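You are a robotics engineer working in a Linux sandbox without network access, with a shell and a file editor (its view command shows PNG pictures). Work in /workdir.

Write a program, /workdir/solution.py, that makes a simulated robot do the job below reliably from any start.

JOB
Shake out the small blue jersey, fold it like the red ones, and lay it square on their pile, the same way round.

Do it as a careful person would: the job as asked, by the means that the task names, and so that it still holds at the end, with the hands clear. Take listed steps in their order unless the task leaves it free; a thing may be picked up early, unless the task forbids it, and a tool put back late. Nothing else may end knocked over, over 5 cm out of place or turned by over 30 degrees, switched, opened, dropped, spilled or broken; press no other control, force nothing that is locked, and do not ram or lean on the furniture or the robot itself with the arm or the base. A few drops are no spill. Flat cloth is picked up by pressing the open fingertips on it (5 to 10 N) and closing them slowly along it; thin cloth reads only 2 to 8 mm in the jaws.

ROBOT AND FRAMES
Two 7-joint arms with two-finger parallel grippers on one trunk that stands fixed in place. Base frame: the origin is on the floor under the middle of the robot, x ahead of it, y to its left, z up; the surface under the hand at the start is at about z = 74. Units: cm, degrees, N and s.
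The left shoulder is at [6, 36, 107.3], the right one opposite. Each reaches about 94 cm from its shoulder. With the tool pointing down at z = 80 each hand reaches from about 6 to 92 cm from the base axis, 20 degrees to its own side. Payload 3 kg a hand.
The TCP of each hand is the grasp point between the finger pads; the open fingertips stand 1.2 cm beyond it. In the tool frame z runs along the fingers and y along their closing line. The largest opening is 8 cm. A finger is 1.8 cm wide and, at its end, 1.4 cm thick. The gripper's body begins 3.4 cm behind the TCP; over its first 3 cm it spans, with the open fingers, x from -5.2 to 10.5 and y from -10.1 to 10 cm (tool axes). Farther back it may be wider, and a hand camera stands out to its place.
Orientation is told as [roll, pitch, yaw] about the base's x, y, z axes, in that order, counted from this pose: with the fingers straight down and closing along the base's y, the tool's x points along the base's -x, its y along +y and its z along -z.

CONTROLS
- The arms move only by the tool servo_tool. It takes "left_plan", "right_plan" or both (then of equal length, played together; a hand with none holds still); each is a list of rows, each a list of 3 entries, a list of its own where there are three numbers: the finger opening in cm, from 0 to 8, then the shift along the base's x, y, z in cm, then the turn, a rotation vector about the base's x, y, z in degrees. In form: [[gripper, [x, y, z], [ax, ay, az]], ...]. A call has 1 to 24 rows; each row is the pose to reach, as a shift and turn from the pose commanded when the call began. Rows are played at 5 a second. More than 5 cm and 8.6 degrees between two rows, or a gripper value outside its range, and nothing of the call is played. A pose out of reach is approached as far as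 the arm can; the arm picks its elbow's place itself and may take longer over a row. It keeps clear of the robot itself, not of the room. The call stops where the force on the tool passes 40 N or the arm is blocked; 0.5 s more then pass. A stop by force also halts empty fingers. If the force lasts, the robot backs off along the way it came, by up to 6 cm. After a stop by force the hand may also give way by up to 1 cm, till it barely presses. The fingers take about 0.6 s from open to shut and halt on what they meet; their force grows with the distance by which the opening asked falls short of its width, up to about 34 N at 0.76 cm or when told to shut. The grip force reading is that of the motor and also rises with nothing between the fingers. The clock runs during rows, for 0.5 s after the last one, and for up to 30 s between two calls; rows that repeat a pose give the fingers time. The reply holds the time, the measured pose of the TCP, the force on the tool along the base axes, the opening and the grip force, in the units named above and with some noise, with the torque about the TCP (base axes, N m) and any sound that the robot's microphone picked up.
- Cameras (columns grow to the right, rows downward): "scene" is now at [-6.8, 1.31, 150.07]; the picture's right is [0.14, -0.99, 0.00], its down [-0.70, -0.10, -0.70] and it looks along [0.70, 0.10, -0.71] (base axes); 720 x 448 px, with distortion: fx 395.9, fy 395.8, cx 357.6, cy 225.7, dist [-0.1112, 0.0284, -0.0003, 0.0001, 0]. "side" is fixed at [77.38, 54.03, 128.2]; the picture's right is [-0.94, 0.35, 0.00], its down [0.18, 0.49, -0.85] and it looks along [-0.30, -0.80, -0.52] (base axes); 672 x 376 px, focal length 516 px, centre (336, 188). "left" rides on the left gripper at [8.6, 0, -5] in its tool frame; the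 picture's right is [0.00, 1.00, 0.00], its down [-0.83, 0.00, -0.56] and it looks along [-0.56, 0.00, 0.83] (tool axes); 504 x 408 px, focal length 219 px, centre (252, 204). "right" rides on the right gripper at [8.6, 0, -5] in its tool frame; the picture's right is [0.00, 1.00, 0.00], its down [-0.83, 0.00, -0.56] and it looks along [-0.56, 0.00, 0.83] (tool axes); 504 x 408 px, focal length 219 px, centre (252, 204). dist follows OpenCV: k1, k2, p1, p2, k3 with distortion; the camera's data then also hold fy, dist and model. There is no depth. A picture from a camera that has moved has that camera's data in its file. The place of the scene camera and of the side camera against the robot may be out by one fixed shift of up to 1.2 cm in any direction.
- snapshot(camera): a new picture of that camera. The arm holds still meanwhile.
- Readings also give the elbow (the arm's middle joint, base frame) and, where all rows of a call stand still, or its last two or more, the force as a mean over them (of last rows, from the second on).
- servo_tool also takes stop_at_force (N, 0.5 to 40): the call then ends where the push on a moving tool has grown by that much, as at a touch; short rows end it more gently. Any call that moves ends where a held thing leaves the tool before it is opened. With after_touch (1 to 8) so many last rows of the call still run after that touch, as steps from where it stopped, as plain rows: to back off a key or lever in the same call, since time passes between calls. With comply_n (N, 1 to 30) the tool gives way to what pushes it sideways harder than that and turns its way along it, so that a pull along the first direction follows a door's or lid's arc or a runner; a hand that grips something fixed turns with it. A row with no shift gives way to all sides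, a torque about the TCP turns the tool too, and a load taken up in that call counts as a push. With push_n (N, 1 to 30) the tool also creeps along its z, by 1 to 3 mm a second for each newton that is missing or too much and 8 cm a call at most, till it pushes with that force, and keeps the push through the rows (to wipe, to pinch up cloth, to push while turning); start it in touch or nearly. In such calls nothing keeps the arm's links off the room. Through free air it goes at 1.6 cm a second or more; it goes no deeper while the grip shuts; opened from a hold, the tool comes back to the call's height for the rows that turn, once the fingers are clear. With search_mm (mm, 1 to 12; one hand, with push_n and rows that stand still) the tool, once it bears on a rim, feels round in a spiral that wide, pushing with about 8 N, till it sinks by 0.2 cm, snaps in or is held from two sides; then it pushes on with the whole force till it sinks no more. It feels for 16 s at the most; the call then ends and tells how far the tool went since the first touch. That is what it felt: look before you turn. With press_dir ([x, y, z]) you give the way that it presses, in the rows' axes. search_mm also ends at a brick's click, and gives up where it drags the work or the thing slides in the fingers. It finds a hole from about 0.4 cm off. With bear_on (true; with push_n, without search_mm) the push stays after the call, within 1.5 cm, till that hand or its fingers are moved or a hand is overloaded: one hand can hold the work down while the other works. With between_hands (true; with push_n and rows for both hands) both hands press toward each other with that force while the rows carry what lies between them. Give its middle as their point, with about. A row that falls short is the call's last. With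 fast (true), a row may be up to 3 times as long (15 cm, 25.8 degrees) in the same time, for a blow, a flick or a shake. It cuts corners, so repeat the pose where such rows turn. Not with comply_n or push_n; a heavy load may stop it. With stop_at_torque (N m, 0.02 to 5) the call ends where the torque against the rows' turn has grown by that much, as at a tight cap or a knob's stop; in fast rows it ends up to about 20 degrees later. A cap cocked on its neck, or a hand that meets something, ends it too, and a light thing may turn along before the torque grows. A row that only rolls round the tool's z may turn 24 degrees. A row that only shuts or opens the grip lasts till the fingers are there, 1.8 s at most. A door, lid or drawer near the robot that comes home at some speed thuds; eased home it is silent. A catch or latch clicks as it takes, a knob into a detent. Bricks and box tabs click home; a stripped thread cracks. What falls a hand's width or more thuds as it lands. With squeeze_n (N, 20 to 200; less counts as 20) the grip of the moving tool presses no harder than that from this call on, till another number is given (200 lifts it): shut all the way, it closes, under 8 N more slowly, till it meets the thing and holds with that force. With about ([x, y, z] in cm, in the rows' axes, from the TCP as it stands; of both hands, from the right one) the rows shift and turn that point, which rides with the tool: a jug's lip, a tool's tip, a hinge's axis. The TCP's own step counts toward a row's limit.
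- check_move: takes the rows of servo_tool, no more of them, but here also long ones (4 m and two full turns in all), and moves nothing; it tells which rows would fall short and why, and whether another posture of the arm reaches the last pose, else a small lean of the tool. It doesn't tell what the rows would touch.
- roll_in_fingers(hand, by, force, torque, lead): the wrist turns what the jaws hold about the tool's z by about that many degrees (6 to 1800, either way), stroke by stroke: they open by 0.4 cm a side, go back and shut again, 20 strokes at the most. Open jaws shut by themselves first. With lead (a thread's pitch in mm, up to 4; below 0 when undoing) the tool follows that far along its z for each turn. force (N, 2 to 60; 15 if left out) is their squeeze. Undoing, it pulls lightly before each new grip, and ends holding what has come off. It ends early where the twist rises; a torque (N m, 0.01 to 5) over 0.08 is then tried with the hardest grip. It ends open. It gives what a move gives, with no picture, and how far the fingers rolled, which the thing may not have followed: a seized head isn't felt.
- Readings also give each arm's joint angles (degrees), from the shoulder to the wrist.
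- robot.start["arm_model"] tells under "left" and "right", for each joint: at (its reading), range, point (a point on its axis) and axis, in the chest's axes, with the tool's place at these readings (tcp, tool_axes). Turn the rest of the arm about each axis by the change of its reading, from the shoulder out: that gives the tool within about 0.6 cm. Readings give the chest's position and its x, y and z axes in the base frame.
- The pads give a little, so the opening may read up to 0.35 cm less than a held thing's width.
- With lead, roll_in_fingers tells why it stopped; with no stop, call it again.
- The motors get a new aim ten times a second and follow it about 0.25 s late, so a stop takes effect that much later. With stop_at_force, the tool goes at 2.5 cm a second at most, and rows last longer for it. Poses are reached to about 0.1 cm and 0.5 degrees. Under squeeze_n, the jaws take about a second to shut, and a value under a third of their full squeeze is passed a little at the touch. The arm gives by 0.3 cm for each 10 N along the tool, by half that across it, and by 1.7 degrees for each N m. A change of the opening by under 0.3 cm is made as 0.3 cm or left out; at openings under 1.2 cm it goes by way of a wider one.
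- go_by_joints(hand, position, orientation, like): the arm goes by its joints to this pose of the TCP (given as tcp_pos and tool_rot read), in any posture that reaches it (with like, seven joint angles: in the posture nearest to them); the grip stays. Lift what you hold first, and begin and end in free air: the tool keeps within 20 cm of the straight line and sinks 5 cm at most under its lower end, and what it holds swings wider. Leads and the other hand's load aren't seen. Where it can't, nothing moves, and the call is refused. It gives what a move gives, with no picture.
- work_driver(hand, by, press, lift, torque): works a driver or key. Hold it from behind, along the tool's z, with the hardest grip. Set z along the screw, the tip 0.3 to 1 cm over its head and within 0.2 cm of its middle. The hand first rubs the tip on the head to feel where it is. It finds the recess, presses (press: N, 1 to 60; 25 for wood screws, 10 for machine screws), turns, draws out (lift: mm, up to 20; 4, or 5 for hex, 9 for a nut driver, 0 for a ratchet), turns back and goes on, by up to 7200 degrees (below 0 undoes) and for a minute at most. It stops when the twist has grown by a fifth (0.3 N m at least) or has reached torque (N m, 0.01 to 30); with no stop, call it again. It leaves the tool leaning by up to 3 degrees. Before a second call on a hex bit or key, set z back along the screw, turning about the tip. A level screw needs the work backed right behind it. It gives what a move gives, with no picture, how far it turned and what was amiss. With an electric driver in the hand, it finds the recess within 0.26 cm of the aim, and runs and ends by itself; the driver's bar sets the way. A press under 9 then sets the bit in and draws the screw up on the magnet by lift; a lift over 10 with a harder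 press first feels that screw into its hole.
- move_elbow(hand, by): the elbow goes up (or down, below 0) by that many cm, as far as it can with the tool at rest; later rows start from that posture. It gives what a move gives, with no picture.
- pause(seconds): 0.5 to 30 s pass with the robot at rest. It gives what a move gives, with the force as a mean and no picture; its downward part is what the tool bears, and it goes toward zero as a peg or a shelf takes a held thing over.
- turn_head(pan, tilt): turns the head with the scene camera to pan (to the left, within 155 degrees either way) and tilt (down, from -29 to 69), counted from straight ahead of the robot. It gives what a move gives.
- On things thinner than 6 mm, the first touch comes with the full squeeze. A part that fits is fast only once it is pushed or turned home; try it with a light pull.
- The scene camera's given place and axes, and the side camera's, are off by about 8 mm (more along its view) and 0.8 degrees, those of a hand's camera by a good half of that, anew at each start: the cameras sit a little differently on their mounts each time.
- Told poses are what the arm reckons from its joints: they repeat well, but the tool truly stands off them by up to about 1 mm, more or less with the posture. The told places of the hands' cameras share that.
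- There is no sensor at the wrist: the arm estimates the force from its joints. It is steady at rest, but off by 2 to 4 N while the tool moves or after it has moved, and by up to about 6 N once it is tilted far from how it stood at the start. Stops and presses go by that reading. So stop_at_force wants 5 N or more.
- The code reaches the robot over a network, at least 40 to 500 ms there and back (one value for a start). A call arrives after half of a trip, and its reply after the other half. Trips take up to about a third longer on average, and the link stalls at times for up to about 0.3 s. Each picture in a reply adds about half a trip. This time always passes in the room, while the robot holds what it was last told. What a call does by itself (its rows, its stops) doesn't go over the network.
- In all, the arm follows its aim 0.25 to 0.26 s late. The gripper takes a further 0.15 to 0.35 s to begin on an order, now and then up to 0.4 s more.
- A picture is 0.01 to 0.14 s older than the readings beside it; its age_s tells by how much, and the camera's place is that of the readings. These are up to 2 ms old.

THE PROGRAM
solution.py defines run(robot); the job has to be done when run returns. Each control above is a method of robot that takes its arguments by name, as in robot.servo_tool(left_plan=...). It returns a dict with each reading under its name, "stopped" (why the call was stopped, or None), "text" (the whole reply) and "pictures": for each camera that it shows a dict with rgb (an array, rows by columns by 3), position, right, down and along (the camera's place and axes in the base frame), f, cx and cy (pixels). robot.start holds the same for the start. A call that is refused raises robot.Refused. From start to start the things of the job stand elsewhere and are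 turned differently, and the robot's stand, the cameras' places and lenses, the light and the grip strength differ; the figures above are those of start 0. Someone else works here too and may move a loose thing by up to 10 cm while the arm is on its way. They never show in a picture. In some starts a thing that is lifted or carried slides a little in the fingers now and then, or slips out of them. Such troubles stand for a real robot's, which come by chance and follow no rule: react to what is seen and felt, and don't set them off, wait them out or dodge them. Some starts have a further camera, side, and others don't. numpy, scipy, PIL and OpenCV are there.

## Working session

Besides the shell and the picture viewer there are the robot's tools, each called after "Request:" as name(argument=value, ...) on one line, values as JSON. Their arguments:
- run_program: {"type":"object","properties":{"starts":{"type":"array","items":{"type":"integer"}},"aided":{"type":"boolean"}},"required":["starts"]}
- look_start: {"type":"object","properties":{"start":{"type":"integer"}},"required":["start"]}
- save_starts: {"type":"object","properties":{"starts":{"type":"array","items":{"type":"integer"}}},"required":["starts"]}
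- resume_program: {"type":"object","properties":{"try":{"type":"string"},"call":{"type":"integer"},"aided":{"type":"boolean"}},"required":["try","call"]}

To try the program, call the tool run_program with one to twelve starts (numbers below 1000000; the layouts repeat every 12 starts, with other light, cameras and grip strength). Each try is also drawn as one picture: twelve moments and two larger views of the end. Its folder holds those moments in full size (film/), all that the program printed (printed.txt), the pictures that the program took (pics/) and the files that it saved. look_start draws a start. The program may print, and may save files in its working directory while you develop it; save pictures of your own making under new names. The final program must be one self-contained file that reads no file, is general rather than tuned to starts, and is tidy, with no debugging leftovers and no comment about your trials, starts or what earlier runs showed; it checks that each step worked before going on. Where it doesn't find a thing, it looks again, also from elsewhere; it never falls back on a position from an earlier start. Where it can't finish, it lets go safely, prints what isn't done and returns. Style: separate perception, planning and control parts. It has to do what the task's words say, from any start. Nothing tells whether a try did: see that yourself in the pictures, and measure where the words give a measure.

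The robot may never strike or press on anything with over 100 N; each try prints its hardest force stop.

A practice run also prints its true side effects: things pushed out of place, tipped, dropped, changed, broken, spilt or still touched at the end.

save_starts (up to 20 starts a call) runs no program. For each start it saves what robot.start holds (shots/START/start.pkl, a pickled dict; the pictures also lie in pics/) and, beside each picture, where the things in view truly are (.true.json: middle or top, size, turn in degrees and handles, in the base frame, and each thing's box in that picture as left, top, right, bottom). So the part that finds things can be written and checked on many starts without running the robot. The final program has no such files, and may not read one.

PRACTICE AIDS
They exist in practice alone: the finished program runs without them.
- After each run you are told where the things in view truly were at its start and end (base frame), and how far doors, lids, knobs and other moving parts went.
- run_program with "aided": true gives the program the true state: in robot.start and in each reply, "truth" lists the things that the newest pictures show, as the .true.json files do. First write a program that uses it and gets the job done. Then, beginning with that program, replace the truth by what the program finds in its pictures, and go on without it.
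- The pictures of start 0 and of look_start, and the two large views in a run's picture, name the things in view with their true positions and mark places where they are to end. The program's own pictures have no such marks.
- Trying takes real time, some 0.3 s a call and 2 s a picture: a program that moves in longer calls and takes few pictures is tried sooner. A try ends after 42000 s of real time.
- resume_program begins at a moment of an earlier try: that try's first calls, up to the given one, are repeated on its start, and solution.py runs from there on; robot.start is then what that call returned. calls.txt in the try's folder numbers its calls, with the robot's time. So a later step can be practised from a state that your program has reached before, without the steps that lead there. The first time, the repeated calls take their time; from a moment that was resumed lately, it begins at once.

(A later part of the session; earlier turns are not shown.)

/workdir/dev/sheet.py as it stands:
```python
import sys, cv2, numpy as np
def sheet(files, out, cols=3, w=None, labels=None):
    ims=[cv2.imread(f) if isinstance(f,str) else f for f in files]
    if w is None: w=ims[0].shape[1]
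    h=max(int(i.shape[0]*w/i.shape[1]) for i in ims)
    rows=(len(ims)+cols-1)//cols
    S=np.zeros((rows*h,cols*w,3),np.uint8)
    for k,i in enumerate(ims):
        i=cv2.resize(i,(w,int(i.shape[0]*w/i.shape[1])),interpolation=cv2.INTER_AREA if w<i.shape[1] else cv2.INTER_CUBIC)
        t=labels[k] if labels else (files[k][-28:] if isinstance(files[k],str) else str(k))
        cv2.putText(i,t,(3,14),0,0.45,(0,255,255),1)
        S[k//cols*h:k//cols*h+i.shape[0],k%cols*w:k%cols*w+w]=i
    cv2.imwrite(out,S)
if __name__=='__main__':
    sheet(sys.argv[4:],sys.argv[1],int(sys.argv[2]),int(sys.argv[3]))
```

```bash
cd /workdir; cat src/30_planning.py src/40_control.py
```

```text
# ============================================================================ planning

FINGER = 1.2                                   # the fingertips stand so far beyond the TCP
ON_CLOTH = TABLE_Z + FINGER + 0.3              # TCP height with the fingertips on flat cloth
MIDDLE_YAW = {"left": -50.0, "right": 50.0}    # each wrist turns about 150 degrees either way
UPRIGHT = (0.0, 0.0)
CUFF_SPAN = 33.0                               # each cuff from the middle, with the sleeves taut
RUN_UP = 11.0                                  # room between the pile and the folded jersey
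P = dict(lay=0.6, pull_u=24.0, reach=10.0, slack=0.3, tuck=6.7, fold=8.3, over=0.7, collar=(4.8, 2.2, 3.2, 13), rise=8.0, narrow=1.4)


def to(xy=None, z=None, yaw=None, lean=None, grip=None):
    """A waypoint; what is left out stays as it was.  `lean` tips the fingers toward (x, y)."""
    x, y = (None, None) if xy is None else xy
    lean_x, lean_y = (None, None) if lean is None else lean
    return np.array([x, y, z, yaw, lean_x, lean_y, grip], float)


def tool_rotation(yaw, lean):
    """The tool's turn from the pose with the fingers straight down."""
    return (Rotation.from_rotvec([lean[1], -lean[0], 0], degrees=True)
            * Rotation.from_euler("z", yaw, degrees=True))


def wrist_yaw(hand, yaw):
    """That yaw within the wrist's range, else the one that closes along the same line."""
    yaw = wrap(yaw, around=MIDDLE_YAW[hand])
    return yaw if abs(yaw - MIDDLE_YAW[hand]) < 150 else wrap(yaw, 180.0, MIDDLE_YAW[hand])


@dataclass
class Spot:
    """Where and how a hand pinches."""

    xy: np.ndarray
    yaw: float
    opening: float
    inward: np.ndarray                         # the way from the cloth's edge into the cloth
    lean: tuple = UPRIGHT
    drift: float = 0.0                         # how far the hand goes inward as the fingers close

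    def deeper(self):
        return replace(self, xy=self.xy + 0.7 * self.inward, opening=self.opening + 0.7)

    def closing(self):
        """The waypoints that shut the fingers."""
        if not self.drift:
            return [to(grip=0.0)]
        return [to(self.xy + share * self.drift * self.inward, grip=(1 - share) * self.opening)
                for share in (0.35, 0.7, 1.0, 1.0)]


def across_end(hand, end, depth):
    """A pinch that gathers an end of cloth from both its sides."""
    return Spot(end.at(depth), wrist_yaw(hand, heading(end.inward)), 3.5, end.inward)


def beside(hand, ahead, lean=10.0):
    """The yaw and lean of a hand that closes along `ahead`, its wrist clear of the other's."""
    yaw = heading(ahead) - 90 * SIDE[hand]
    return yaw, lean * direction(yaw)


def park(hand, middle):
    y = middle + (36.0 if hand == "left" else -30.0)
    return to((52.0, y), 106.0, -90.0 * SIDE[hand], UPRIGHT)


def abreast(middle, half_span, points):
    """The same path of (x, z) for both hands, left and right of a middle line."""
    return {hand: [to((x, middle + SIDE[hand] * half_span), z, lean=UPRIGHT) for x, z in points]
            for hand in HANDS}


def plan_trail(hand, z, y, height):
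    """Lifts the jersey and draws it aside to y, so that its lowest end trails on the table."""
    return [to(z=max(z, TABLE_Z + 22)),
            to((52, y - 40 * SIDE[hand]), TABLE_Z + height + 10, -90 * SIDE[hand], UPRIGHT),
            to((52, y), TABLE_Z + height, lean=UPRIGHT)]


def plan_shake(middle, near):
    """Paths that stretch the jersey between its cuffs, shake it and draw it onto the table."""
    high, low = TABLE_Z + 46, TABLE_Z + 34
    stretch = {hand: [to((58, middle + SIDE[hand] * CUFF_SPAN), high, -90 * SIDE[hand], UPRIGHT)]
               for hand in HANDS}
    shake = [(58, low), (58, low), (58, high), (58, high)] * 3
    down = [(near + 34, low), (near + 32, low - 4), (near + 6, TABLE_Z + 6), (near, TABLE_Z + 3.5)]
    return stretch, abreast(middle, CUFF_SPAN, shake), abreast(middle, CUFF_SPAN, down)


def hem_spots(corners):
    """Pinches that close along the diagonals of the hem's corners."""
    left = unit(corners["left"] - corners["right"])
    down = direction(heading(left) - 90)
    return {hand: Spot(corners[hand] - 1.8 * down - 1.6 * SIDE[hand] * left,
                       heading(down) - 45 * SIDE[hand], 3.0, -unit(down + SIDE[hand] * left))
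            for hand in HANDS}


def plan_lay(held, middle, x):
    """Lifts the hem till the jersey hangs over x, and lays it out from the collar on."""
    half_span = np.linalg.norm(held["left"] - held["right"]) / 2
    course = [(x, TABLE_Z + 22), (x, TABLE_Z + 38), (x + 1, TABLE_Z + 34), (x + 31, TABLE_Z + 5),
              (x + 35, ON_CLOTH + max(1.3, P['lay'])), (x + 36, ON_CLOTH + P['lay'])]
    paths = abreast(middle, half_span, [(np.mean([held[hand][0] for hand in HANDS]), TABLE_Z + 4)] + course)
    for hand in HANDS:
        paths[hand][1][3] = -45 * SIDE[hand]
    return paths


def plan_tuck(hand, body, u, edge, fold):
    """The pinch, the carry and the way out that fold a side in from `edge` to `fold`, at that u."""
    side = SIDE[hand]
    start, end = edge - 1.5, 2 * fold + 2.2 - edge

    def at(v, height):
        return to(body.at(u, side * v), ON_CLOTH + height)

    return (Spot(body.at(u, side * start), heading(body.down) - side * 180, 3.0, -side * body.left),
            [at(start - 2, 3.0), at(end + 1, 2.5), at(end, 0.9)],
            [to(grip=2.5), at(end - 1.5, 1.5), to(z=ON_CLOTH + 8)])


class SleevePlan:
    """The paths of a hand that folds the sleeve on its side; `reach` is its way past the middle."""

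    SHOULDER = np.array([4.5, 3.5])            # (u, v) of the shoulder's tip once it is folded in
    FARTHEST = 17.0

    def __init__(self, hand, body):
        self.side, self.body = SIDE[hand], body
        self.PULL_U = P['pull_u']

    def at(self, u, v, height, yaw=None):
        yaw = None if yaw is None else heading(self.body.down) + self.side * yaw
        return to(self.body.at(u, self.side * v), ON_CLOTH + height, yaw, UPRIGHT)

    def spread(self):
        return [to(z=ON_CLOTH + 4), self.at(7, 29.5, 6.5, -85), self.at(20.5, 29.5, 7, -125)]

    def over(self, reach):
        return [self.at(20.5, 22, 14, -145), self.at(20.5, 10, 17, -165),
                self.at(self.PULL_U, -reach, 5, -205)]

    def tighten(self, reach):
        return [self.at(self.PULL_U, -reach, 4)]

    def down(self, reach):
        """Swings the cuff round the shoulder, so that the sleeve lies along the back."""
        sleeve = np.array([self.PULL_U, -reach]) - self.SHOULDER
        length = np.linalg.norm(sleeve) + P['slack']
        way = direction(-np.degrees(np.arcsin(7.8 / length)))
        return [self.at(*(self.SHOULDER + length * unit(unit(sleeve) + way)), 4),
                self.at(*(self.SHOULDER + length * way), 1.6, -200)]


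def collar_spots(body, tips):
    """Pinches just behind the two points of the neckline."""
    middle = np.mean([body.local(tip)[1] for tip in tips.values()])
    half, depth, opening, lean = P['collar']
    spots = {}
    for hand in HANDS:
        yaw, lean_ = beside(hand, body.down, lean)
        xy = body.at(body.local(tips[hand])[0] + depth, middle + half * SIDE[hand])
        spots[hand] = Spot(xy, yaw, opening, body.down, lean_)
    return spots


def plan_half_fold(body, spot, held, tip):
    """The arc that takes the collar's tip from where it is held onto the hem, and the way out."""
    start, v = body.local(held)
    end = body.length - (start - body.local(tip)[0]) - 0.7 + P['over']
    radius = (end - start) / 2
    arc = [to(body.at(start + radius * (1 - np.cos(angle)), v),
              ON_CLOTH + 1.8 * angle / np.pi + 0.85 * radius * np.sin(angle), lean=spot.lean)
           for angle in np.radians(np.arange(30, 181, 30))]
    return arc, [to(grip=2.5), to(body.at(end + 4, v), ON_CLOTH + 2.2), to(z=ON_CLOTH + 9)]


def fold_spots(packet):
    """Pinches round a folded jersey's fold, the outer finger standing lower than the inner one."""
    ahead, spots = packet.axes[0], {}
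    for hand in HANDS:
        yaw, lean = beside(hand, ahead)
        xy = packet.at(0.6 - packet.size[0] / 2, 6.3 * SIDE[hand])
        spots[hand] = Spot(xy, yaw, 4.5, ahead, lean + 12 * ahead, drift=1.5)
    return spots


def plan_draw(hand, held, packet, pile, pile_top):
    """Draws a folded jersey onto the pile, fold first, so high that only its open end rubs."""
    along, across = packet.local(held)
    end = pile.at(along + 0.6, across)
    way, top = unit(end - held), pile_top + FINGER
    yaw, lean = beside(hand, pile.axes[0])
    return [to(held + way, ON_CLOTH + 4), to(held + RUN_UP * way, top + P['rise'], lean=lean),
            to(end - 0.45 * (P['rise'] - 3) * way, top + P['rise'], yaw), to(end, top + 3.5)]


def rescue_spot(points, pile):
    """Where the left hand can pick up a jersey that lies on the pile or beside it."""
    away = np.linalg.norm(points - pile.centre, axis=1)
    if away.max() > 24:
        return across_end("left", find_end(points, away), 2.5)
    return Spot(points[away < away.min() + 6].mean(axis=0), -90.0, 5.0, pile.axes[0])


def plan_push(hand, pile, way, shift, laden, reaches, twist=0.0):
    """Paths (through the air, down beside the pile, along, away) that push the pile by `shift`.

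    Both open fingers bear on the side that faces away from `way`, and steer it through an S-bend
    where the shift is partly sideways.  With a garment on the pile the hand leans back, so that
    only its fingertips meet the lowest jersey.  Except on the pile's far side, the hand's camera
    is kept over the pile.
    """
    z = TABLE_Z + (1.9 if laden else 2.8)
    yaw = wrist_yaw(hand, heading(way) + twist + (0 if way[0] < -0.7 else 180))
    behind = np.abs(pile.axes @ way) @ pile.size / 2 + (1.1 if laden else 0.7)
    ahead = shift @ way
    aside = shift - ahead * way

    def at(share, gap=0.0, rise=0.0):
        course = unit(ahead * way + aside * np.pi / 2 * np.sin(np.pi * share))
        centre = pile.centre + share * ahead * way + aside * (1 - np.cos(np.pi * share)) / 2
        xy = centre - (behind + gap) * course
        tip = 25.0 if laden else 0.0
        while tip > 15 and not reaches(hand, [*xy, z + rise], tip * course):
            tip -= 1
        return to(xy, z + rise, yaw + wrap(heading(course) - heading(way)), tip * course, 8.0)

    return ([at(0, -6.0, 17), at(0, -3.0, 13)],
            [at(0, 2.0, 9), at(0, 2.0)],
            [at(share) for share in np.linspace(0, 1, int(ahead / 1.6) + 2)],
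            [at(1, 2.5, 0.5), at(1, 2.5, 13)])


# ============================================================================ control

class Arms:
    """Moves both hands through waypoints (x, y, z, yaw, lean x, lean y, opening)."""

    CAMERA = np.array([-8.6, 0.0, 5.0])        # hand camera from the TCP, at yaw 0
    NEAREST = 46.0                             # nearer to its shoulder, a looking arm folds up
    WRIST_BACK, WRIST_ASIDE, ARM_LENGTH = 20.7, 8.8, 70.6

    def __init__(self, robot):
        self.robot = robot
        self.reading = robot.start
        self.pan = np.inf
        self.grip = {hand: min(8.0, robot.start[hand + "_gripper_width"]) for hand in HANDS}
        self.shoulder = {hand: np.add(robot.start["chest position"],
                                      robot.start["arm_model"][hand]["point"][0]) for hand in HANDS}

    def place(self, hand):
        return np.array(self.reading[hand + "_tcp_pos"], float)

    def places(self):
        """Where each hand is over the table."""
        return {hand: self.place(hand)[:2] for hand in HANDS}

    def rotation(self, hand):
        return Rotation.from_euler("xyz", self.reading[hand + "_tool_rot"], degrees=True)

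    def pose(self, hand):
        fingers = self.rotation(hand).apply([0, 0, -1])
        lean = unit(fingers[:2]) * np.degrees(np.arccos(np.clip(-fingers[2], -1, 1)))
        ahead = (tool_rotation(0, lean).inv() * self.rotation(hand)).apply([1, 0, 0])
        yaw = wrap(heading(ahead), around=MIDDLE_YAW[hand])
        return np.array([*self.place(hand), yaw, *lean, self.grip[hand]])

    def reaches(self, hand, place, lean=(0.0, 0.0)):
        fingers = tool_rotation(0, lean).apply([0, 0, -1])
        arm = np.asarray(place) - self.WRIST_BACK * fingers - self.shoulder[hand]
        along = arm @ fingers
        aside = np.linalg.norm(arm - along * fingers) - self.WRIST_ASIDE
        return np.hypot(along, aside) <= self.ARM_LENGTH

    def lean_to_reach(self, hand, place, lean=(0.0, 0.0), way=None):
        """`lean`, with as little more along `way` (else outward) as the arm needs to get there."""
        way = unit((place - self.shoulder[hand])[:2]) if way is None else way
        most = min(45.0, 23.0 + 4.0 * max(0.0, place[2] - TABLE_Z - 2.0))
        for more in np.arange(0.0, most):
            if self.reaches(hand, place, np.add(lean, more * way)):
                return np.add(lean, more * way)
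        raise Setback(f"the {hand} hand cannot reach {np.round(place)}")

    def move(self, paths, step=4.5, turn=8.0, hold=0, **options):
        """Takes each hand of `paths` through its waypoints, the hands in step."""
        now = {hand: self.pose(hand) for hand in paths}
        rows = []
        for index in range(max(map(len, paths.values()))):
            goal, count = {}, 1
            for hand, path in paths.items():
                wish = path[min(index, len(path) - 1)]
                goal[hand] = np.where(np.isnan(wish), now[hand], wish)
                goal[hand][4:6] = self.lean_to_reach(hand, goal[hand][:3], goal[hand][4:6])
                change = goal[hand] - now[hand]
                count = max(count, int(np.ceil(np.linalg.norm(change[:3]) / step)),
                            int(np.ceil(np.linalg.norm(change[3:6]) / turn)))
            for share in np.arange(1, count + 1) / count:
                rows.append({hand: np.append((now[hand] + share * (goal[hand] - now[hand]))[:6],
                                             goal[hand][6]) for hand in paths})
            now = goal
        return self.play(rows + rows[-1:] * hold, **options)

    def travel(self, paths):
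        """A brisk move through free air."""
        self.move(paths, step=9.0, turn=20.0, hold=1, fast=True)

    def play(self, rows, **options):
        """Plays rows of poses; tells whether a touch that was asked for ended them."""
        for first in range(0, len(rows), 24):
            chunk = rows[first:first + 24]
            plans = {hand + "_plan": [self.row(hand, row[hand]) for row in chunk] for hand in chunk[0]}
            self.reading = self.robot.servo_tool(**plans, **options)
            for hand, pose in chunk[-1].items():
                self.grip[hand] = pose[6]
            if self.reading["stopped"]:
                if "stop_at_force" in options:
                    return True
                raise Setback(self.reading["stopped"])
            for hand, pose in chunk[-1].items():
                if np.linalg.norm(pose[:3] - self.place(hand)) > 2.0:
                    raise Setback(f"the {hand} hand fell short of {np.round(pose[:3])}")
        return False

    def row(self, hand, pose):
        turn = tool_rotation(pose[3], pose[4:6]) * self.rotation(hand).inv()
        return [float(pose[6]), (pose[:3] - self.place(hand)).tolist(),
                turn.as_rotvec(degrees=True).tolist()]

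    def touch_down(self, hand):
        """Lowers the hand until its fingertips bear on something; gives that thing's height."""
        if not self.move({hand: [to(z=TABLE_Z + 0.4)]}, step=0.5, stop_at_force=5):
            raise Setback(f"the {hand} hand felt nothing under it")
        return self.place(hand)[2] - FINGER

    def level_lean(self, hand, spot):
        """The lean that reaches a spot on the table with both fingertips equally low."""
        way = direction(spot.yaw)
        way = way * np.sign(way @ (spot.xy - self.shoulder[hand][:2]))
        return self.lean_to_reach(hand, np.array([*spot.xy, TABLE_Z + FINGER]), spot.lean, way)

    def pinch(self, spots, top=TABLE_Z + 1.0):
        """Presses the open fingertips on the cloth at each hand's spot and closes them along it."""
        self.travel({hand: [to(spot.xy, top + 9, spot.yaw, self.level_lean(hand, spot), spot.opening)]
                     for hand, spot in spots.items()})
        for _ in range(3):
            self.move({hand: [to(spot.xy, top + FINGER + 0.5, lean=self.level_lean(hand, spot))]
                       for hand, spot in spots.items()})
            for hand in spots:
                self.touch_down(hand)
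            self.move({hand: [to(z=self.place(hand)[2] - 0.2)] + spot.closing() for hand, spot in spots.items()})
            spots = {hand: spot.deeper() for hand, spot in spots.items() if not self.holds(hand, 0.15)}
            if not spots:
                return
            self.move({hand: [to(z=self.place(hand)[2] + 0.5), to(grip=spot.opening), to(z=top + FINGER + 2)]
                       for hand, spot in spots.items()})
        raise Setback("the fingers close on nothing")

    def holds(self, hand, least=0.1):
        return self.grip[hand] == 0 and self.reading[hand + "_gripper_width"] > least

    def carry(self, paths, **options):
        """A move with cloth in the hands, which must still be there afterwards."""
        self.move(paths, **options)
        for hand in paths:
            if self.grip[hand] == 0 and not self.holds(hand):
                raise Setback(f"the {hand} hand holds no cloth")

    def release(self, hands, opening=3.0, rise=7.0):
        self.move({hand: [to(grip=opening), to(z=self.place(hand)[2] + rise)] for hand in hands})

    def set_down(self, z):
        """Lowers both hands until what they hold bears on something at about z, and lets go."""
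        self.move({hand: [to(z=z + FINGER)] for hand in HANDS}, step=0.35, stop_at_force=5)
        self.move({hand: [to(z=self.place(hand)[2] + 0.7), to(grip=4.0), to(z=self.place(hand)[2] + 8)]
                   for hand in HANDS})

    def let_go(self):
        """Lowers whatever the hands hold, opens them and raises them clear of the table."""
        lowest = TABLE_Z + 14
        high = [hand for hand in HANDS if self.holds(hand) and self.place(hand)[2] > lowest]
        if high:
            self.move({hand: [to(z=lowest)] for hand in high}, step=0.5, stop_at_force=10)
        self.move({hand: [to(grip=4.0), to(z=max(self.place(hand)[2], TABLE_Z + 22))] for hand in HANDS})

    def snapshot(self, camera):
        return self.robot.snapshot(camera=camera)["pictures"][camera]

    def glance(self, pan):
        """A picture from the head's camera, turned so far to the left."""
        if abs(self.pan - pan) > 1:
            self.reading, self.pan = self.robot.turn_head(pan=pan, tilt=45), pan
        return self.snapshot("scene")

    def over(self, hand, xy, z):
        """The waypoint that brings the hand's camera to that place, looking about straight down."""
        yaw, lean = -180.0 * SIDE[hand], (20.0, 0.0)
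        place = np.array([*xy, z]) - tool_rotation(yaw, lean).apply(self.CAMERA)
        aside = place[1] - self.shoulder[hand][1]
        place[0] = max(place[0], self.shoulder[hand][0] + np.sqrt(max(0.0, self.NEAREST ** 2 - aside ** 2)))
        return to(place[:2], place[2], yaw, lean, grip=8.0)
```

```bash
cd /workdir; cat src/50_job.py
```

```text
# ============================================================================ the job

class Job:
    """The steps of the job, each with its own look and check."""

    ATTEMPTS = 8
    REFOLD_UNTIL = 600.0                       # s; later on, a fold with a flaw is kept and told
    RETRY_UNTIL = 800.0                        # s; later on, no new attempt is begun

    def __init__(self, robot):
        self.robot = robot
        self.arms = Arms(robot)
        self.middle = 0.0                      # the y at which the jersey is worked on
        self.near = None                       # the nearest x at which it is laid down
        self.pile = self.pile_top = self.home = self.collar_side = None
        self.pile_is_away = False
        self.body = self.scene_shift = None
        self.flaws = []

    def do(self):
        """Does the job, beginning anew after a setback; gives what is left amiss."""
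        self.survey()
        face_up = False
        for attempts_left in reversed(range(self.ATTEMPTS)):
            self.flaws = []
            try:
                self.take_cuffs(face_up)
                self.shake_out()
                self.stack(self.fold(self.lay_flat()))
                break
            except (Setback, self.robot.Refused) as trouble:
                print(f"Setback: {trouble}.")
                face_up = isinstance(trouble, FaceUp)
                self.clear_up()
                if not attempts_left or self.arms.reading["time"] > self.RETRY_UNTIL:
                    raise
        self.return_pile(laden=True)
        self.park()
        if self.collar_side @ self.home.axes[0] < 0.7:
            self.flaws.append("the jersey does not lie the same way round as the red ones")
        return self.flaws

    def judge(self, flaw):
        """A flaw is a reason to fold anew, while there is time for that."""
        if flaw:
            require(self.arms.reading["time"] > self.REFOLD_UNTIL, flaw)
            self.flaws.append(flaw)

    def clear_up(self):
        """Frees the hands, and puts the pile back in its place without the jersey."""
        self.arms.let_go()
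        self.park()
        if self.pile_is_away:
            self.put_aside()
            self.see_pile()
            self.return_pile(laden=False)
            self.park()

    # ---- looking

    def park(self):
        self.arms.travel({hand: [park(hand, self.middle)] for hand in HANDS})

    def make_way(self, hand, y=-np.inf):
        """Parks the other hand; the left one farther out if the right one is to work at y."""
        middle = max(self.middle, y - 9) if hand == "right" else self.middle
        self.arms.travel({OTHER[hand]: [park(OTHER[hand], middle)]})

    def look(self, xy, height, z=TABLE_Z + 0.4, hand=None):
        """A top view from a hand's camera, so high above a place on the table."""
        hand = hand or ("left" if xy[1] > self.middle + 15 else "right")
        paths = {hand: [self.arms.over(hand, xy, TABLE_Z + height)]}
        if self.arms.grip[OTHER[hand]] > 0:
            paths[OTHER[hand]] = [park(OTHER[hand], self.middle)]
        self.arms.travel(paths)
        return TopView(self.arms.snapshot(hand), z, xy)

    def search(self, colour, name):
        """Roughly where the thing of that colour lies, by the head's camera."""
        self.park()
        for pan in (0, -25, 25):
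            if pan:
                self.arms.travel({hand: [to(z=self.arms.place(hand)[2] + 6)] for hand in HANDS})
            picture = self.arms.glance(pan)
            view = TopView(picture, TABLE_Z + 2, (68, 0), (38, 75))
            mask = view.garment(colour, 80)
            if mask is not None:
                return view.xy[mask].mean(axis=0)
        raise Setback(f"the {name} is not to be seen")

    def see(self, colour, name, xy, height, z):
        """The top view and mask of a garment about that place; if it is not there, it is sought."""
        for looks_left in (2, 1, 0):
            xy = self.search(colour, name) if xy is None else xy
            view = self.look(xy, height, z)
            mask = view.garment(colour)
            if mask is None:
                xy = None
            elif np.all(view.seen[ndimage.binary_dilation(mask)]) or not looks_left:
                return view, mask
            else:
                xy, height = view.xy[mask].mean(axis=0), min(height + 12, 48)
        raise Setback(f"the {name} is not to be seen")

    def see_jersey(self, xy, height, z=TABLE_Z + 0.4):
        return self.see(is_blue, "blue jersey", xy, height, z)

    def see_pile(self):
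        view, mask = self.see(is_red, "pile", self.pile.centre, 34, self.pile_top - 1.4)
        self.pile = Box.around(view.xy[mask])
        return view, mask

    def survey(self):
        """Measures the pile and the table, and chooses the place to work at."""
        view, mask = self.see(is_red, "pile", None, 34, TABLE_Z + 4)
        self.pile = Box.around(view.xy[mask])
        aslant = self.look(self.pile.centre + (8, 11), 34)
        self.pile_top = find_height([view.picture, aslant.picture], self.pile.centre)
        self.collar_side = find_collar_side(*self.see_pile())
        self.home = self.pile
        self.middle = max(0.0, self.pile.centre[1] + 43.5)
        edge = find_table_edge(self.look((52, self.middle), 45, TABLE_Z), self.middle)
        self.near = max(38.0, edge + 5)

    # ---- shaking out

    def take_an_end(self, face_up):
        """Pinches a sleeve or whatever end shows; gives the hand that holds it.

        A jersey that lies on its back is turned over by taking its left cuff with the right hand.
        """
        view, mask = self.see_jersey(None, 26)
        end = find_slender_end(view, mask, SIDE["left"] if face_up else 0)
        if end is None:
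            end, depth, hand = find_lobes(view, mask)[0], 1.3, "right"
        else:
            depth, hand = 2.5, "left" if end.tip[1] > self.middle and not face_up else "right"
        if not self.arms.reaches(hand, [*end.tip, TABLE_Z], 15 * end.inward):
            hand = OTHER[hand]
        self.make_way(hand, end.tip[1])
        self.arms.pinch({hand: across_end(hand, end, depth)}, TABLE_Z + 2.5)
        return hand

    def trail(self, hand):
        """Hangs the jersey from that hand, ever lower, until its lowest end trails on the table.

        Gives that end, and whether it is as far from the hand as only one cuff is from the other.
        """
        side, other = SIDE[hand], OTHER[hand]
        y = self.middle + (40 if hand == "left" else -28)
        heights = (54, 40, 27)
        for height in heights:
            self.arms.carry({hand: plan_trail(hand, self.arms.place(hand)[2], y, height)})
            view = self.look((54, y - side * 28), 34, hand=other)
            mask = view.garment(is_blue, 15)
            if mask is not None:
                end = find_end(view.xy[mask], -side * view.xy[mask][:, 1])
                if side * (y - end.tip[1]) > 12:
                    return end, height == heights[0]
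            self.arms.travel({other: [park(other, self.middle + (8 if other == "left" else 0))]})
        raise Setback("no end of the jersey trails on the table")

    def take_cuffs(self, face_up):
        """Takes the lowest end with the free hand, in turn, until both hands hold a cuff."""
        hand = self.take_an_end(face_up)
        for _ in range(4):
            end, cuff_to_cuff = self.trail(hand)
            self.arms.pinch({OTHER[hand]: across_end(OTHER[hand], end, 2.5)})
            if cuff_to_cuff:
                return
            self.arms.move({hand: [to(z=TABLE_Z + 18), to(grip=4.0)]})
            self.make_way(OTHER[hand])
            hand = OTHER[hand]
        raise Setback("the cuffs were not found")

    def shake_out(self):
        stretch, shake, down = plan_shake(self.middle, self.near)
        self.arms.carry(stretch)
        self.arms.carry(shake, step=13, fast=True)
        self.arms.carry(down)
        self.arms.release(HANDS, 4.0)

    def lay_flat(self):
        """Lays the jersey out by its hem corners, on its front; gives its points."""
        view, mask = self.see_jersey((self.near + 16, self.middle), 44)
        corners = find_hem_corners(view.xy[mask])
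        hem = corners["left"] - corners["right"]
        require(19 < np.linalg.norm(hem) < 30 and abs(heading(hem) - 90) < 25,
                "the hem does not lie straight")
        self.arms.pinch(hem_spots(corners))
        self.arms.carry(plan_lay(self.arms.places(), self.middle, self.near + 5))
        self.arms.release(HANDS, 3.0)
        return self.see_flat()

    def see_flat(self):
        view, mask = self.see_jersey((self.near + 25, self.middle), 45)
        if shows_front(view, mask):
            raise FaceUp("the jersey lies on its back")
        points = view.xy[mask]
        body = self.body = Body.find(points)
        edges = [body.edge(points, side, 19, 29) for side in (1, -1)]
        require(body.length > 1.8 * self.pile.size[0] and 12 < min(edges) and max(edges) < 16,
                "the jersey does not lie flat")
        self.scene_shift = np.zeros(2)
        self.scene_shift = points.mean(axis=0) - self.watch(TABLE_Z + 0.4).mean(axis=0)
        return points

    def watch(self, z):
        """The jersey's points as the head's camera sees them, while a hand is at work on it."""
        view = TopView(self.arms.snapshot("scene"), z, self.body.at(16, 0))
        mask = view.garment(is_blue)
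        require(mask is not None, "the blue jersey is not to be seen")
        return view.xy[mask] + self.scene_shift

    # ---- folding

    def fold(self, points):
        """Folds the flat jersey to the size of those on the pile; gives the packet's outline."""
        width = self.pile.size[1] - P['narrow']
        u = self.body.length - P['tuck']
        for hand in ("right", "left"):
            self.tuck(hand, u, self.body.edge(points, SIDE[hand], u - 1, u + 2), P['fold'])
        view, mask = self.see_jersey(self.body.at(16, 0), 45)
        cuffs = {hand: self.body.find_cuff(view.xy[mask], SIDE[hand]) for hand in HANDS}
        edge = self.fold_sleeve("left", cuffs["left"], width / 2)
        self.fold_sleeve("right", cuffs["right"], width - np.clip(edge, width / 2 - 1, width / 2 + 1))
        self.fold_in_half(self.trim_sides(width))
        view, mask = self.see_packet(self.body.at(0.75 * self.body.length, 0))
        self.judge(find_fold_flaw(view, mask, self.pile, shortest=-3.0))
        return Box.around(view.xy[mask])

    def see_strip(self):
        view, mask = self.see_jersey(self.body.at(20, 0), 36, TABLE_Z + 0.8)
        self.body = self.body.remeasured(view.xy[mask])
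        require(self.body.length > 1.7 * self.pile.size[0], "the jersey has bunched up")
        return view.xy[mask]

    def see_packet(self, xy):
        return self.see_jersey(xy, 34, TABLE_Z + 1.6)

    def tuck(self, hand, u, edge, fold):
        spot, inward, away = plan_tuck(hand, self.body, u, edge, fold)
        self.make_way(hand)
        self.arms.pinch({hand: spot}, TABLE_Z + 1.5)
        self.arms.carry({hand: inward}, step=2.5)
        self.arms.move({hand: away})

    def fold_sleeve(self, hand, cuff, target):
        """Draws a sleeve across the back till the body's edge is `target` from the middle line."""
        plan, reach = SleevePlan(hand, self.body), P['reach']
        self.make_way(hand)
        self.arms.pinch({hand: across_end(hand, cuff, 2.5)}, TABLE_Z + 1.5)
        self.arms.carry({hand: plan.spread()})
        self.arms.carry({hand: plan.over(reach)}, step=3.5, turn=8.4)
        for pulls_left in (3, 2, 1, 0):
            edge = self.body.edge(self.watch(TABLE_Z + 1.0), SIDE[hand], 5, 16)
            if edge < target + 0.3 or reach == plan.FARTHEST or not pulls_left:
                break
            reach = min(plan.FARTHEST, reach + 1.6 * (edge - target))
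            self.arms.carry({hand: plan.tighten(reach)}, step=2)
        self.arms.carry({hand: plan.down(reach)}, step=3)
        self.arms.release([hand], 4.0)
        return edge

    def trim_sides(self, width):
        """Tucks in what still bulges beside the lower half; gives the strip's points."""
        points = self.see_strip()
        for hand in ("right", "left") * 2:
            straight = width / 2 + SIDE[hand] * self.body.middle(points, 5, 15)
            u, edge = self.body.widest(points, SIDE[hand], self.body.length / 2 + 1)
            require(edge < straight + 6, "a sleeve lies beside the body")
            if edge > straight + 1.8:
                self.tuck(hand, u, edge, straight + 0.2)
                points = self.see_strip()
        return points

    def fold_in_half(self, points):
        """Carries the collar over onto the hem, which turns the front up."""
        tips = self.body.collar_tips(points)
        spots = collar_spots(self.body, tips)
        self.arms.pinch(spots, TABLE_Z + 2.0)
        plans = {hand: plan_half_fold(self.body, spots[hand], held, tips[hand])
                 for hand, held in self.arms.places().items()}
        self.arms.carry({hand: plans[hand][0] for hand in HANDS}, step=3.0)
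        self.arms.move({hand: plans[hand][1] for hand in HANDS}, step=2.5)

    # ---- stacking

    def stack(self, packet):
        """Draws the folded jersey onto the pile, which is fetched for that."""
        self.fetch_pile(packet)
        view, mask = self.see_packet(packet.centre)
        packet = Box.around(view.xy[mask])
        along, across = packet.local(self.pile.centre)
        require(6 < -along - self.pile.size[0] < 18 and abs(across) < 6, "the jersey has been moved")
        self.arms.pinch(fold_spots(packet), TABLE_Z + 4.0)
        self.arms.carry({hand: plan_draw(hand, held, packet, self.pile, self.pile_top)
                         for hand, held in self.arms.places().items()}, step=2.5)
        self.arms.set_down(self.pile_top)
        view, mask = self.see_stack()
        self.flaws = []
        self.judge(find_stack_flaw(view, mask, self.pile, self.pile_top - 1.4)
                   or find_fold_flaw(view, mask, self.pile, shortest=-1.5))

    def see_stack(self):
        return self.see_jersey(self.pile.centre, 38, self.pile_top + 2.0)

    def push_pile(self, way, shift, laden=False, twist=0.0):
        """Pushes the pile once, unless the hand meets something on its way down beside it."""
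        near, down, push, away = plan_push("right", self.pile, way, shift, laden,
                                           self.arms.reaches, twist)
        self.arms.travel({"right": near, "left": [park("left", self.middle + 8)]})
        if self.arms.move({"right": down}, step=0.5, stop_at_force=10):
            self.arms.move({"right": near[:1]})
            return
        self.pile_is_away = True
        self.arms.move({"right": push}, step=3.0)
        self.arms.move({"right": away})
        self.pile = replace(self.pile, centre=self.pile.centre + shift)

    def push_level(self, axis, goal, twist=0.0):
        """Pushes the bare pile along that axis until it is seen to be level with `goal`."""
        for pushes_left in (3, 2, 1, 0):
            shift = ((goal - self.pile.centre) @ axis) * axis
            if np.linalg.norm(shift) < 3.0:
                return
            require(pushes_left, "the pile does not go where it is pushed")
            self.push_pile(unit(shift), shift, twist=twist)
            self.see_pile()

    def fetch_pile(self, packet):
        """Brings the pile round the folded jersey to just before it, where both hands reach."""
        self.see_pile()
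        if np.linalg.norm(self.pile.centre - self.home.centre) > 3.5:
            self.home = self.pile              # someone else has moved it
        apart = (packet.size + self.pile.size) / 2
        dock = packet.at(-apart[0] - RUN_UP, 0)
        self.push_level(self.home.axes[1], packet.at(0, -apart[1] - 4))
        twist = packet.yaw - self.pile.yaw     # allows for the turn that this push gave the pile
        self.push_level(self.home.axes[0], dock)
        self.push_level(self.home.axes[1], dock, twist)

    def return_pile(self, laden):
        """Pushes the pile until it is seen to be back in its place."""
        for pushes_left in (3, 2, 1, 0):
            shift = self.home.centre - self.pile.centre
            if np.linalg.norm(shift) < 3.0:
                self.pile_is_away = False
                return
            require(pushes_left, "the pile does not go back to its place")
            ways = np.vstack([self.home.axes, -self.home.axes])
            way = ways[np.argmax(ways @ shift)]
            self.push_pile(way, shift if shift @ way > 15 else (shift @ way) * way, laden=True)
            if laden:
                view, mask = self.see_stack()
                self.pile = replace(Box.around(view.xy[mask]), size=self.pile.size)
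            else:
                self.see_pile()

    def put_aside(self):
        """Lifts the jersey off the pile, or out of its way, and puts it down to the left."""
        view, mask = self.see_jersey(None, 40, TABLE_Z + 3)
        self.make_way("left")
        self.arms.pinch({"left": rescue_spot(view.xy[mask], self.pile)}, self.pile_top + 4.5)
        self.arms.carry({"left": [to(z=TABLE_Z + 52), to((62, self.middle + 26), yaw=-90),
                                  to(z=TABLE_Z + 10, lean=UPRIGHT)]})
        self.arms.release(["left"], 4.0, 15.0)


def run(robot):
    job = Job(robot)
    try:
        flaws = job.do()
    except (Setback, robot.Refused) as trouble:
        print(f"Not done: the jersey is not folded on the pile in its place, as {trouble}.")
        with suppress(Setback, robot.Refused):
            job.arms.let_go()
        return
    print("Not quite done: " + "; ".join(flaws) + "." if flaws else "Done.")
```

```bash
cd /workdir; cat dev/mock.py dev/h.py dev/mk2.sh dev/stage.py; echo ------; cat dev/e11.py
```

```text
"""kinematic dry run: cloth is a polygon chosen by the calling method"""
import sys,pickle,inspect,os,numpy as np,cv2
from scipy.spatial.transform import Rotation as R
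os.makedirs('/tmp/mock',exist_ok=True); os.chdir('/tmp/mock')
if os.path.exists('log.txt'): os.remove('log.txt')
import types; M=types.ModuleType('M'); sys.modules['M']=M
exec(compile(open('/workdir/solution.py').read(),'solution.py','exec'),M.__dict__)
PILE={0:(67.5,-40.6),1:(62.5,-35.6),2:(67.5,-50.6),3:(67.5,-40.6),4:(72.5,-40.6),5:(72.5,-50.6),6:(67.5,-35.6),7:(67.5,-40.6),8:(67.5,-50.6),9:(62.5,-35.6),10:(67.5,-40.6),11:(72.5,-50.6)}
def rect(c,a,b): return [(c[0]-a,c[1]-b),(c[0]+a,c[1]-b),(c[0]+a,c[1]+b),(c[0]-a,c[1]+b)]
class Robot:
    class Refused(Exception): pass
    def __init__(s,k):
        s.start=pickle.load(open(f'/workdir/shots/{k}/start.pkl','rb')); s.st=dict(s.start); s.t=0; s.k=k; s.n=0
        s.scene=pickle.load(open('/workdir/shots/0/start.pkl','rb'))['pictures']['scene']; s.pile=np.array(PILE[k%12])
    def reply(s,stopped=None):
        s.t+=0.85; r=dict(s.st); r.update(time=s.t,stopped=stopped,pictures={}); return r
    def job(s):
        names=[];j=None
        for f in inspect.stack(0):
            names.append(f.function)
            if isinstance(f.frame.f_locals.get('self'),M.Job): j=f.frame.f_locals['self']
        return names,j
    def servo_tool(s,fast=False,stop_at_force=None,**k):
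        stop=None
        for h in ('left','right'):
            pl=k.get(h+'_plan')
            if not pl: continue
            assert len(pl)<=24
            p0=np.array(s.st[h+'_tcp_pos']); r0=R.from_euler('xyz',s.st[h+'_tool_rot'],degrees=True); a=np.zeros(3); b=R.identity(); n=0
            for g,d,t in pl:
                n+=1; assert 0<=g<=8
                t=R.from_rotvec(t,degrees=True)
                assert np.linalg.norm(d-a)<=(15 if fast else 5),('step',d,a); assert np.degrees((t*b.inv()).magnitude())<=(25.8 if fast else 8.6),('turn',np.degrees((t*b.inv()).magnitude()))
                a=np.array(d); b=t
                if stop_at_force and (p0+a)[2]<75.6: stop='touch'; break
                assert (p0+a)[2]>74.8,('low',p0+a)
            s.st[h+'_tcp_pos']=list(p0+a); s.st[h+'_tool_rot']=list((b*r0).as_euler('xyz',degrees=True)); s.st[h+'_gripper_width']=max(g,.5)
        s.t+=n*.2; return s.reply(stop)
    def turn_head(s,**k): s.t+=1; return s.reply()
    def pause(s,seconds): s.t+=seconds; return s.reply()
    def snapshot(s,camera):
        names,j=s.job(); s.t+=.5
        if camera in('scene','side'): pic=dict(s.scene); pic.pop('dist',0)
        else:
            r=R.from_euler('xyz',s.st[camera+'_tool_rot'],degrees=True).as_matrix()@np.diag([-1,1,-1])
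            pic=dict(position=np.array(s.st[camera+'_tcp_pos'])+r@[8.6,0,-5],right=r@[0,1,0],down=r@[-.83,0,-.56],along=r@[-.56,0,.83],f=219,cx=252,cy=204,rgb=np.zeros((408,504,3)))
        im=np.zeros(pic['rgb'].shape,np.uint8); im[:]=(90,90,90)
        def poly(p,z,c):
            p=np.array(p,float); p=np.concatenate([np.linspace(p[i],p[(i+1)%len(p)],20) for i in range(len(p))])
            u,v,ok=M.project(pic,np.c_[p,np.full(len(p),z)]); ok.any() and cv2.fillPoly(im,[(np.c_[u,v][ok]*16).astype(np.int32)],c,cv2.LINE_AA,4)
        m=j.middle if j else 0; P0=np.array(PILE[s.k%12]); poly(rect(P0+(-2,41),35,60),74,(140,103,62))
        pile=j.pile.centre if j and j.pile is not None and j.home is not None else P0
        poly(rect(pile,8.8,8.8),78.6,(150,40,35)); poly(rect(pile,2,3),78.6,(200,190,180))
        has=lambda *n:any(x in names for x in n); B=(50,70,110); x=44
        if j and getattr(j,'edge',None): x=max(j.near+5-M.P.get('lift',3),j.edge+9)+3.5 if hasattr(M,'P') else max(j.near+2,j.edge+9)+3.5
        xp=x+26-(7 if getattr(M,'P',{}).get('way')=='purse' else 0)
        sym=lambda pts:[(x+u,m+v) for u,v in pts]+[(x+u,m-v) for u,v in pts[::-1]]
        if has('draw_onto_pile','set_down'): s.n=1
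        if has('lift_onto_pile') and not has('see_packet'): pass
        elif has('trail'):
            h=[h for h in('left','right') if s.st[h+'_gripper_width']<1][0]; y=s.st[h+'_tcp_pos'][1]; poly(rect((52,y-np.sign(y-m)*12),2.5,10),74.4,B)
        elif has('take_cuffs','survey','first_hold'): poly([(62,-8),(78,-6),(72,12),(60,6),(61,2),(59.5,0),(61.5,-2)],74.4,B)
        elif has('lay_flat'): poly(rect((49,m),11,12.5),74.4,B)
        elif has('see_flat') or (names[names.index('see_jersey')+1] in ('run','fold') if has('see_jersey') else False): poly(sym([(0,5.5),(4.5,14),(-8,20),(-6,24.5),(13,17),(15,14),(36,12.5)]),74.4,B)
        elif has('fold_sleeves','see_strip','fold_in_half','fold_sleeve'): poly(sym([(0,5.5),(2,9),(28,9),(36,11)]),74.4,B)
        elif s.n or (j and j.home is not None and np.linalg.norm(pile-P0)<3 and not has('fetch_pile')): poly(rect(pile,9,9),80.5,B); poly(rect(pile,2,3),80.5,(200,190,180))
        else: poly(rect((xp,m),9,9),75,B); poly(rect((xp,m),2,3),75,(200,190,180))
        pic['rgb']=im; return dict(pictures={camera:pic})
P0_=dict(getattr(M,'P',{}))
for k in map(int,sys.argv[1:]):
    if P0_: M.P.clear(); M.P.update(P0_)
    r=Robot(k); old=r.servo_tool
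    def st(**kw):
        if 'set_down' in r.job()[0]: r.n=1
        return old(**kw)
    r.servo_tool=st; M.run(r); print(k,'t',round(r.t))

# ---- development harness
import builtins, time, pickle
LOG=open('log.txt','a',buffering=1)
T0=time.time()
def print(*a): builtins.print(*a,file=LOG)
np.set_printoptions(precision=1,suppress=True,linewidth=200)
STARTS={0: 51.24, 1: 64.18, 2: 62.05, 3: 51.58, 4: 59.93, 5: 64.02, 6: 53.8, 7: 57.42, 8: 61.03, 9: 61.41, 10: 50.05, 11: 59.89}
class Spy:
    def __init__(s,r): s.r=r; s.start=r.start; s.Refused=r.Refused; s.n=0; s.truth=r.start.get('truth'); s.t=0; s.joints=False
    def __getattr__(s,name):
        f=getattr(s.r,name)
        def call(**k):
            s.n+=1; l=f(**k)
            if 'truth' in l and l.get('pictures'): s.truth=l['truth']
            if 'time' in l: s.t=l['time']
            if name=='servo_tool':
                hs=[h for h in HANDS if h+'_plan' in k]
                print(f"  #{s.n} t={s.t:.1f} r={time.time()-T0:.0f} n={len(k[hs[0]+'_plan'])}",*[f"{h[0].upper()} {np.array(l[h+'_tcp_pos'])} {np.round(l[h+'_tool_rot'])} F{np.array(l[h+'_contact_force'])} w{l[h+'_gripper_width']} g{l[h+'_gripper_force']}"+(f" J{np.round(l[h+'_joint angles'])} E{np.round(l[h+'_elbow'])}" if s.joints else '') for h in hs],(l['stopped'] or '')[:150])
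            elif name=='snapshot':
                print(f"  #{s.n} snap {k['camera']}")
                for th in l.get('truth') or []:
                    if 'jersey' in th['name']: print('      ',th['name'][-11:],{a:b for a,b in th.items() if a not in ('name','box','size')})
            else: print(f"  #{s.n} {name} {k}")
            return l
        return call
#!/bin/bash
# builds solution.py from src/ plus the harness and an experiment
cd /workdir; cat src/[0-9]*.py dev/h.py "$@" > solution.py; python3 -m py_compile solution.py
# usage: stage.py RUN STAGE IDX CAMS x y rx ry [z] [starts]  -> view/a.png: IDX-th snapshot (of CAMS) within the last STAGE of each start
exec(open('/workdir/dev/u.py').read())
import re
def snaps(d,stage,cams,occ=-1):
    blocks=[];cur=None
    for l in open(d+'/log.txt'):
        if l.startswith('STAGE'):
            cur=[] if l.split()[1]==stage else None
            if cur is not None: blocks.append(cur)
        m=re.match(r'  #(\d+) snap (\w+)',l)
        if m and cur is not None and m[2] in cams: cur.append((int(m[1]),m[2]))
    return blocks[occ] if blocks else []
def picfile(d,n,cam):
    k=0
    for l in open(d+'/log.txt'):
        m=re.match(r'  #(\d+) snap (\w+)',l)
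        if m:
            k+=1
            if int(m[1])==n: break
    fs=[f for f in sorted(glob.glob(d+'/[0-9]*.png')+glob.glob(d+'/pics/[0-9]*.png')) if '/000_' not in f]
    assert fs[k-1].endswith(cam+'.png'),(d,n,fs[k-1]); return fs[k-1]
def middle(d):
    for l in open(d+'/log.txt'):
        if l.startswith('survey'): return float(l.split()[-2])
    return 0
def grid(ims,cols,out='/workdir/view/a.png'):
    h=max(i.shape[0] for i in ims); w=max(i.shape[1] for i in ims); rows=-(-len(ims)//cols)
    o=np.zeros((rows*h,cols*w,3),np.uint8)
    for n,i in enumerate(ims): o[n//cols*h:n//cols*h+i.shape[0],n%cols*w:n%cols*w+i.shape[1]]=i
    cv2.imwrite(out,o)
def top(d,stage,idx,x,rx,ry,z=74.5,k=1.5,cams=('left','right'),occ=-1,y=None,gain=1.5):
    s=snaps(d,stage,cams,occ)
    if len(s)<=(idx if idx>=0 else -idx-1): return None
    p=load(picfile(d,*s[idx])); v=S.TopView(p,z,(x,middle(d) if y is None else y),(rx,ry)); v.rgb*=gain
    im=draw(v,k=k); cv2.putText(im,d.split('/')[-1].split('start')[-1]+f' #{s[idx][0]}',(25,14),0,0.5,(0,255,255),1); return im
def raw(d,stage,idx,cams=('side','scene'),crop=None,k=1,occ=-1):
    s=snaps(d,stage,cams,occ)
    if len(s)<=(idx if idx>=0 else -idx-1): return None
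    im=cv2.imread(picfile(d,*s[idx]))
    if crop: im=im[crop[0]:crop[1],crop[2]:crop[3]]
    im=cv2.resize(np.clip(im*1.3,0,255).astype(np.uint8),None,fx=k,fy=k,interpolation=cv2.INTER_CUBIC); cv2.putText(im,d.split('/')[-1].split('start')[-1]+f' #{s[idx][0]}',(5,14),0,0.5,(0,255,255),1); return im
def some(x): return [i for i in x if i is not None]
------
STARTS={12:63.82,13:59.12,14:51.89,15:47.39,16:59.36,17:49.65,18:47.54,19:59.68,20:50.67,21:51.39,22:62.18,23:60.23}
a_=(1.6,4.5,8,0); b_=(0.8,5.5,12,1.8); c_=(2.2,4.5,5,1.5); d_=(0.8,5.5,14,0)
S11=dict(way='slide',lift=0,gap=11,tr_in=0.6,tr_w=4.5,tr_tilt=12,over=0.5)
S4=dict(way='slide',lift=0,gap=4,tr_in=0.8,tr_w=3.5,over=1.5)
V={12:dict(purse=[a_,b_,c_],tuck=(27.5,),squeeze=25),
   13:dict(purse=[b_,a_,c_],tuck=(30.5,)),
   14:dict(purse=[c_,d_,a_],tuck=(29,),tuck_first=False,cuff='along'),
   17:dict(purse=[d_,c_,a_],tuck=(21,33)),
   18:dict(purse=[a_,d_,b_],tuck=(29,),tuck_first=False),
   21:dict(purse=[b_,c_,d_],tuck=(27.5,),cuff='along',squeeze=25),
   15:dict(S11,tr_h=5,tr_drift=0,tuck=(30.5,),cuff='along'),
   20:dict(S11,tr_h=8,tr_drift=1.5,tuck=(27.5,)),
   16:dict(S11,tr_h=6.5,tr_drift=1.5,tuck=(26,),tuck_first=False,squeeze=25),
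   19:dict(S4,tr_h=5,tuck=(29,),squeeze=25),
   22:dict(S4,tr_h=8,tuck=(21,33),cuff='along'),
   23:dict(S4,tr_h=11,tuck=(25.5,))}
def run(robot):
    import traceback
    k=min(STARTS,key=lambda i:abs(STARTS[i]-robot.start['left_tcp_pos'][0])); robot=Spy(robot); robot.joints=True
    P.update(V[k]); print(k,P)
    j=Job(robot); a=j.arms
    cam='side' if 'side' in robot.start['pictures'] else 'scene'
    carry=a.carry
    def c2(paths,**o):
        try: carry(paths,**o)
        finally:
            if j.snap: a.snapshot(cam)
    a.carry=c2; j.snap=False
    def stage(f,*x):
        print('STAGE',f.__name__); return f(*x)
    try:
        if P.get('squeeze'): a.move({h:[to(z=a.place(h)[2]+1)] for h in HANDS},squeeze_n=P['squeeze'])
        heap=stage(j.survey)
        for attempt in range(3):
            try:
                stage(j.take_cuffs,heap); stage(j.shake_out); xy=stage(j.lay_flat); points,cuffs=stage(j.see_flat,xy)
                break
            except Setback as e:
                print('SETBACK',e)
                if robot.t>110: raise
                a.move({h:[to(grip=4.0)] for h in HANDS}); a.move({h:[to(z=max(a.place(h)[2],95))] for h in HANDS})
                a.travel({h:[park(h,j.middle)] for h in HANDS}); heap=j.search(is_blue,'blue')
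        j.snap=True
        if P['tuck_first']:
            for u in P['tuck']:
                stage(j.tuck_sides,points,u)
                view,mask=j.see_jersey(xy,45); points=view.xy[mask]; print('tucked',j.profile(points))
            cuffs={h:j.body.find_cuff(points,SIDE[h]) for h in HANDS}
        stage(j.fold_sleeves,cuffs)
        if not P['tuck_first']:
            points=j.see_strip('before'); stage(j.tuck_sides,points,P['tuck'][0])
        points=stage(j.trim_sides)
        packet=j.see_packet(stage(j.fold_in_half,points)); a.snapshot(cam)
        stage(j.fetch_pile,packet)
        try: stage(j.lift_onto_pile if P['way']=='purse' else j.draw_onto_pile,j.see_packet(packet.centre))
        except Setback as e:
            print('SETBACK',e); a.move({h:[to(grip=4.0)] for h in HANDS}); a.move({h:[to(z=max(a.place(h)[2],95))] for h in HANDS})
        print('STAGE result')
        j.see_packet(j.pile.centre,j.pile_top+1.2); a.snapshot(cam)
        stage(j.return_pile)
        j.see_packet(j.pile.centre,j.pile_top+1.2); print('home',j.home)
        a.travel({h:[park(h,0.0)] for h in HANDS})
    except Exception:
        print(traceback.format_exc())
```

```bash
cd /workdir; cat dev/u.py; ls keep/014 | head -20; ls keep/014/*20* | head -30; cat src/[0-9]*.py > /tmp/s.py; python3 -m py_compile /tmp/s.py && echo ok; python3 -m pyflakes /tmp/s.py 2>&1 | head; grep -c . /tmp/s.py; grep STAGE keep/014/*start20/log.txt
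```

```text
import sys,os,glob,json,importlib.util,types
import numpy as np, cv2
sys.path.insert(0,'/workdir/dev')
from vis import load
from sheet import sheet
S=types.ModuleType('S'); sys.modules['S']=S
exec(compile(''.join(open(f).read() for f in sorted(glob.glob('/workdir/src/[0-9]*.py'))),'S','exec'),S.__dict__)
np.set_printoptions(precision=1,suppress=True,linewidth=200)
def draw(v,mask=None,pts=(),lines=(),k=2,grid=5):
    im=np.clip(v.rgb*1.35,0,255).astype(np.uint8)[::-1,::-1,::-1]; im=cv2.resize(im,None,fx=k,fy=k,interpolation=cv2.INTER_CUBIC)
    x1,y1=v.xy[-1,-1]
    px=lambda p:(int(round(((y1-p[1])/v.CELL+.5)*k)),int(round(((x1-p[0])/v.CELL+.5)*k)))
    if mask is not None:
        m=cv2.resize(mask[::-1,::-1].astype(np.uint8),None,fx=k,fy=k,interpolation=cv2.INTER_NEAREST)
        cv2.drawContours(im,cv2.findContours(m,cv2.RETR_LIST,cv2.CHAIN_APPROX_NONE)[0],-1,(0,255,0),1)
    x0,y0=v.xy[0,0]
    if grid:
        for gx in range(int(np.ceil(x0/grid))*grid,int(x1)+1,grid):
            for gy in range(int(np.ceil(y0/grid))*grid,int(y1)+1,grid): cv2.circle(im,px((gx,gy)),1,(255,255,255),-1)
            if gx%10==0: cv2.putText(im,str(gx),(0,px((gx,0))[1]+4),0,0.4,(255,255,255),1)
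        for gy in range(int(np.ceil(y0/10))*10,int(y1)+1,10): cv2.putText(im,str(gy),(px((0,gy))[0]-8,im.shape[0]-3),0,0.4,(255,255,255),1)
    for i,p in enumerate(pts): cv2.circle(im,px(p),4,[(0,0,255),(0,255,255),(255,0,255),(255,255,0)][i%4],1+(i==0))
    for a,b in lines: cv2.line(im,px(a),px(b),(0,255,255),1)
    return im
def boxlines(b):
    c=[b.at(sx*b.size[0]/2,sy*b.size[1]/2) for sx,sy in((1,1),(1,-1),(-1,-1),(-1,1))]; return [(c[i],c[(i+1)%4]) for i in range(4)]
12
13
14
15
16
17
18
19
20
21
22
23
calls.txt
film
film.png
log.txt
pics
printed.txt
solution.py
ok
python3.13: No module named pyflakes
963grep: keep/014/*start20/log.txt: No such file or directory
```

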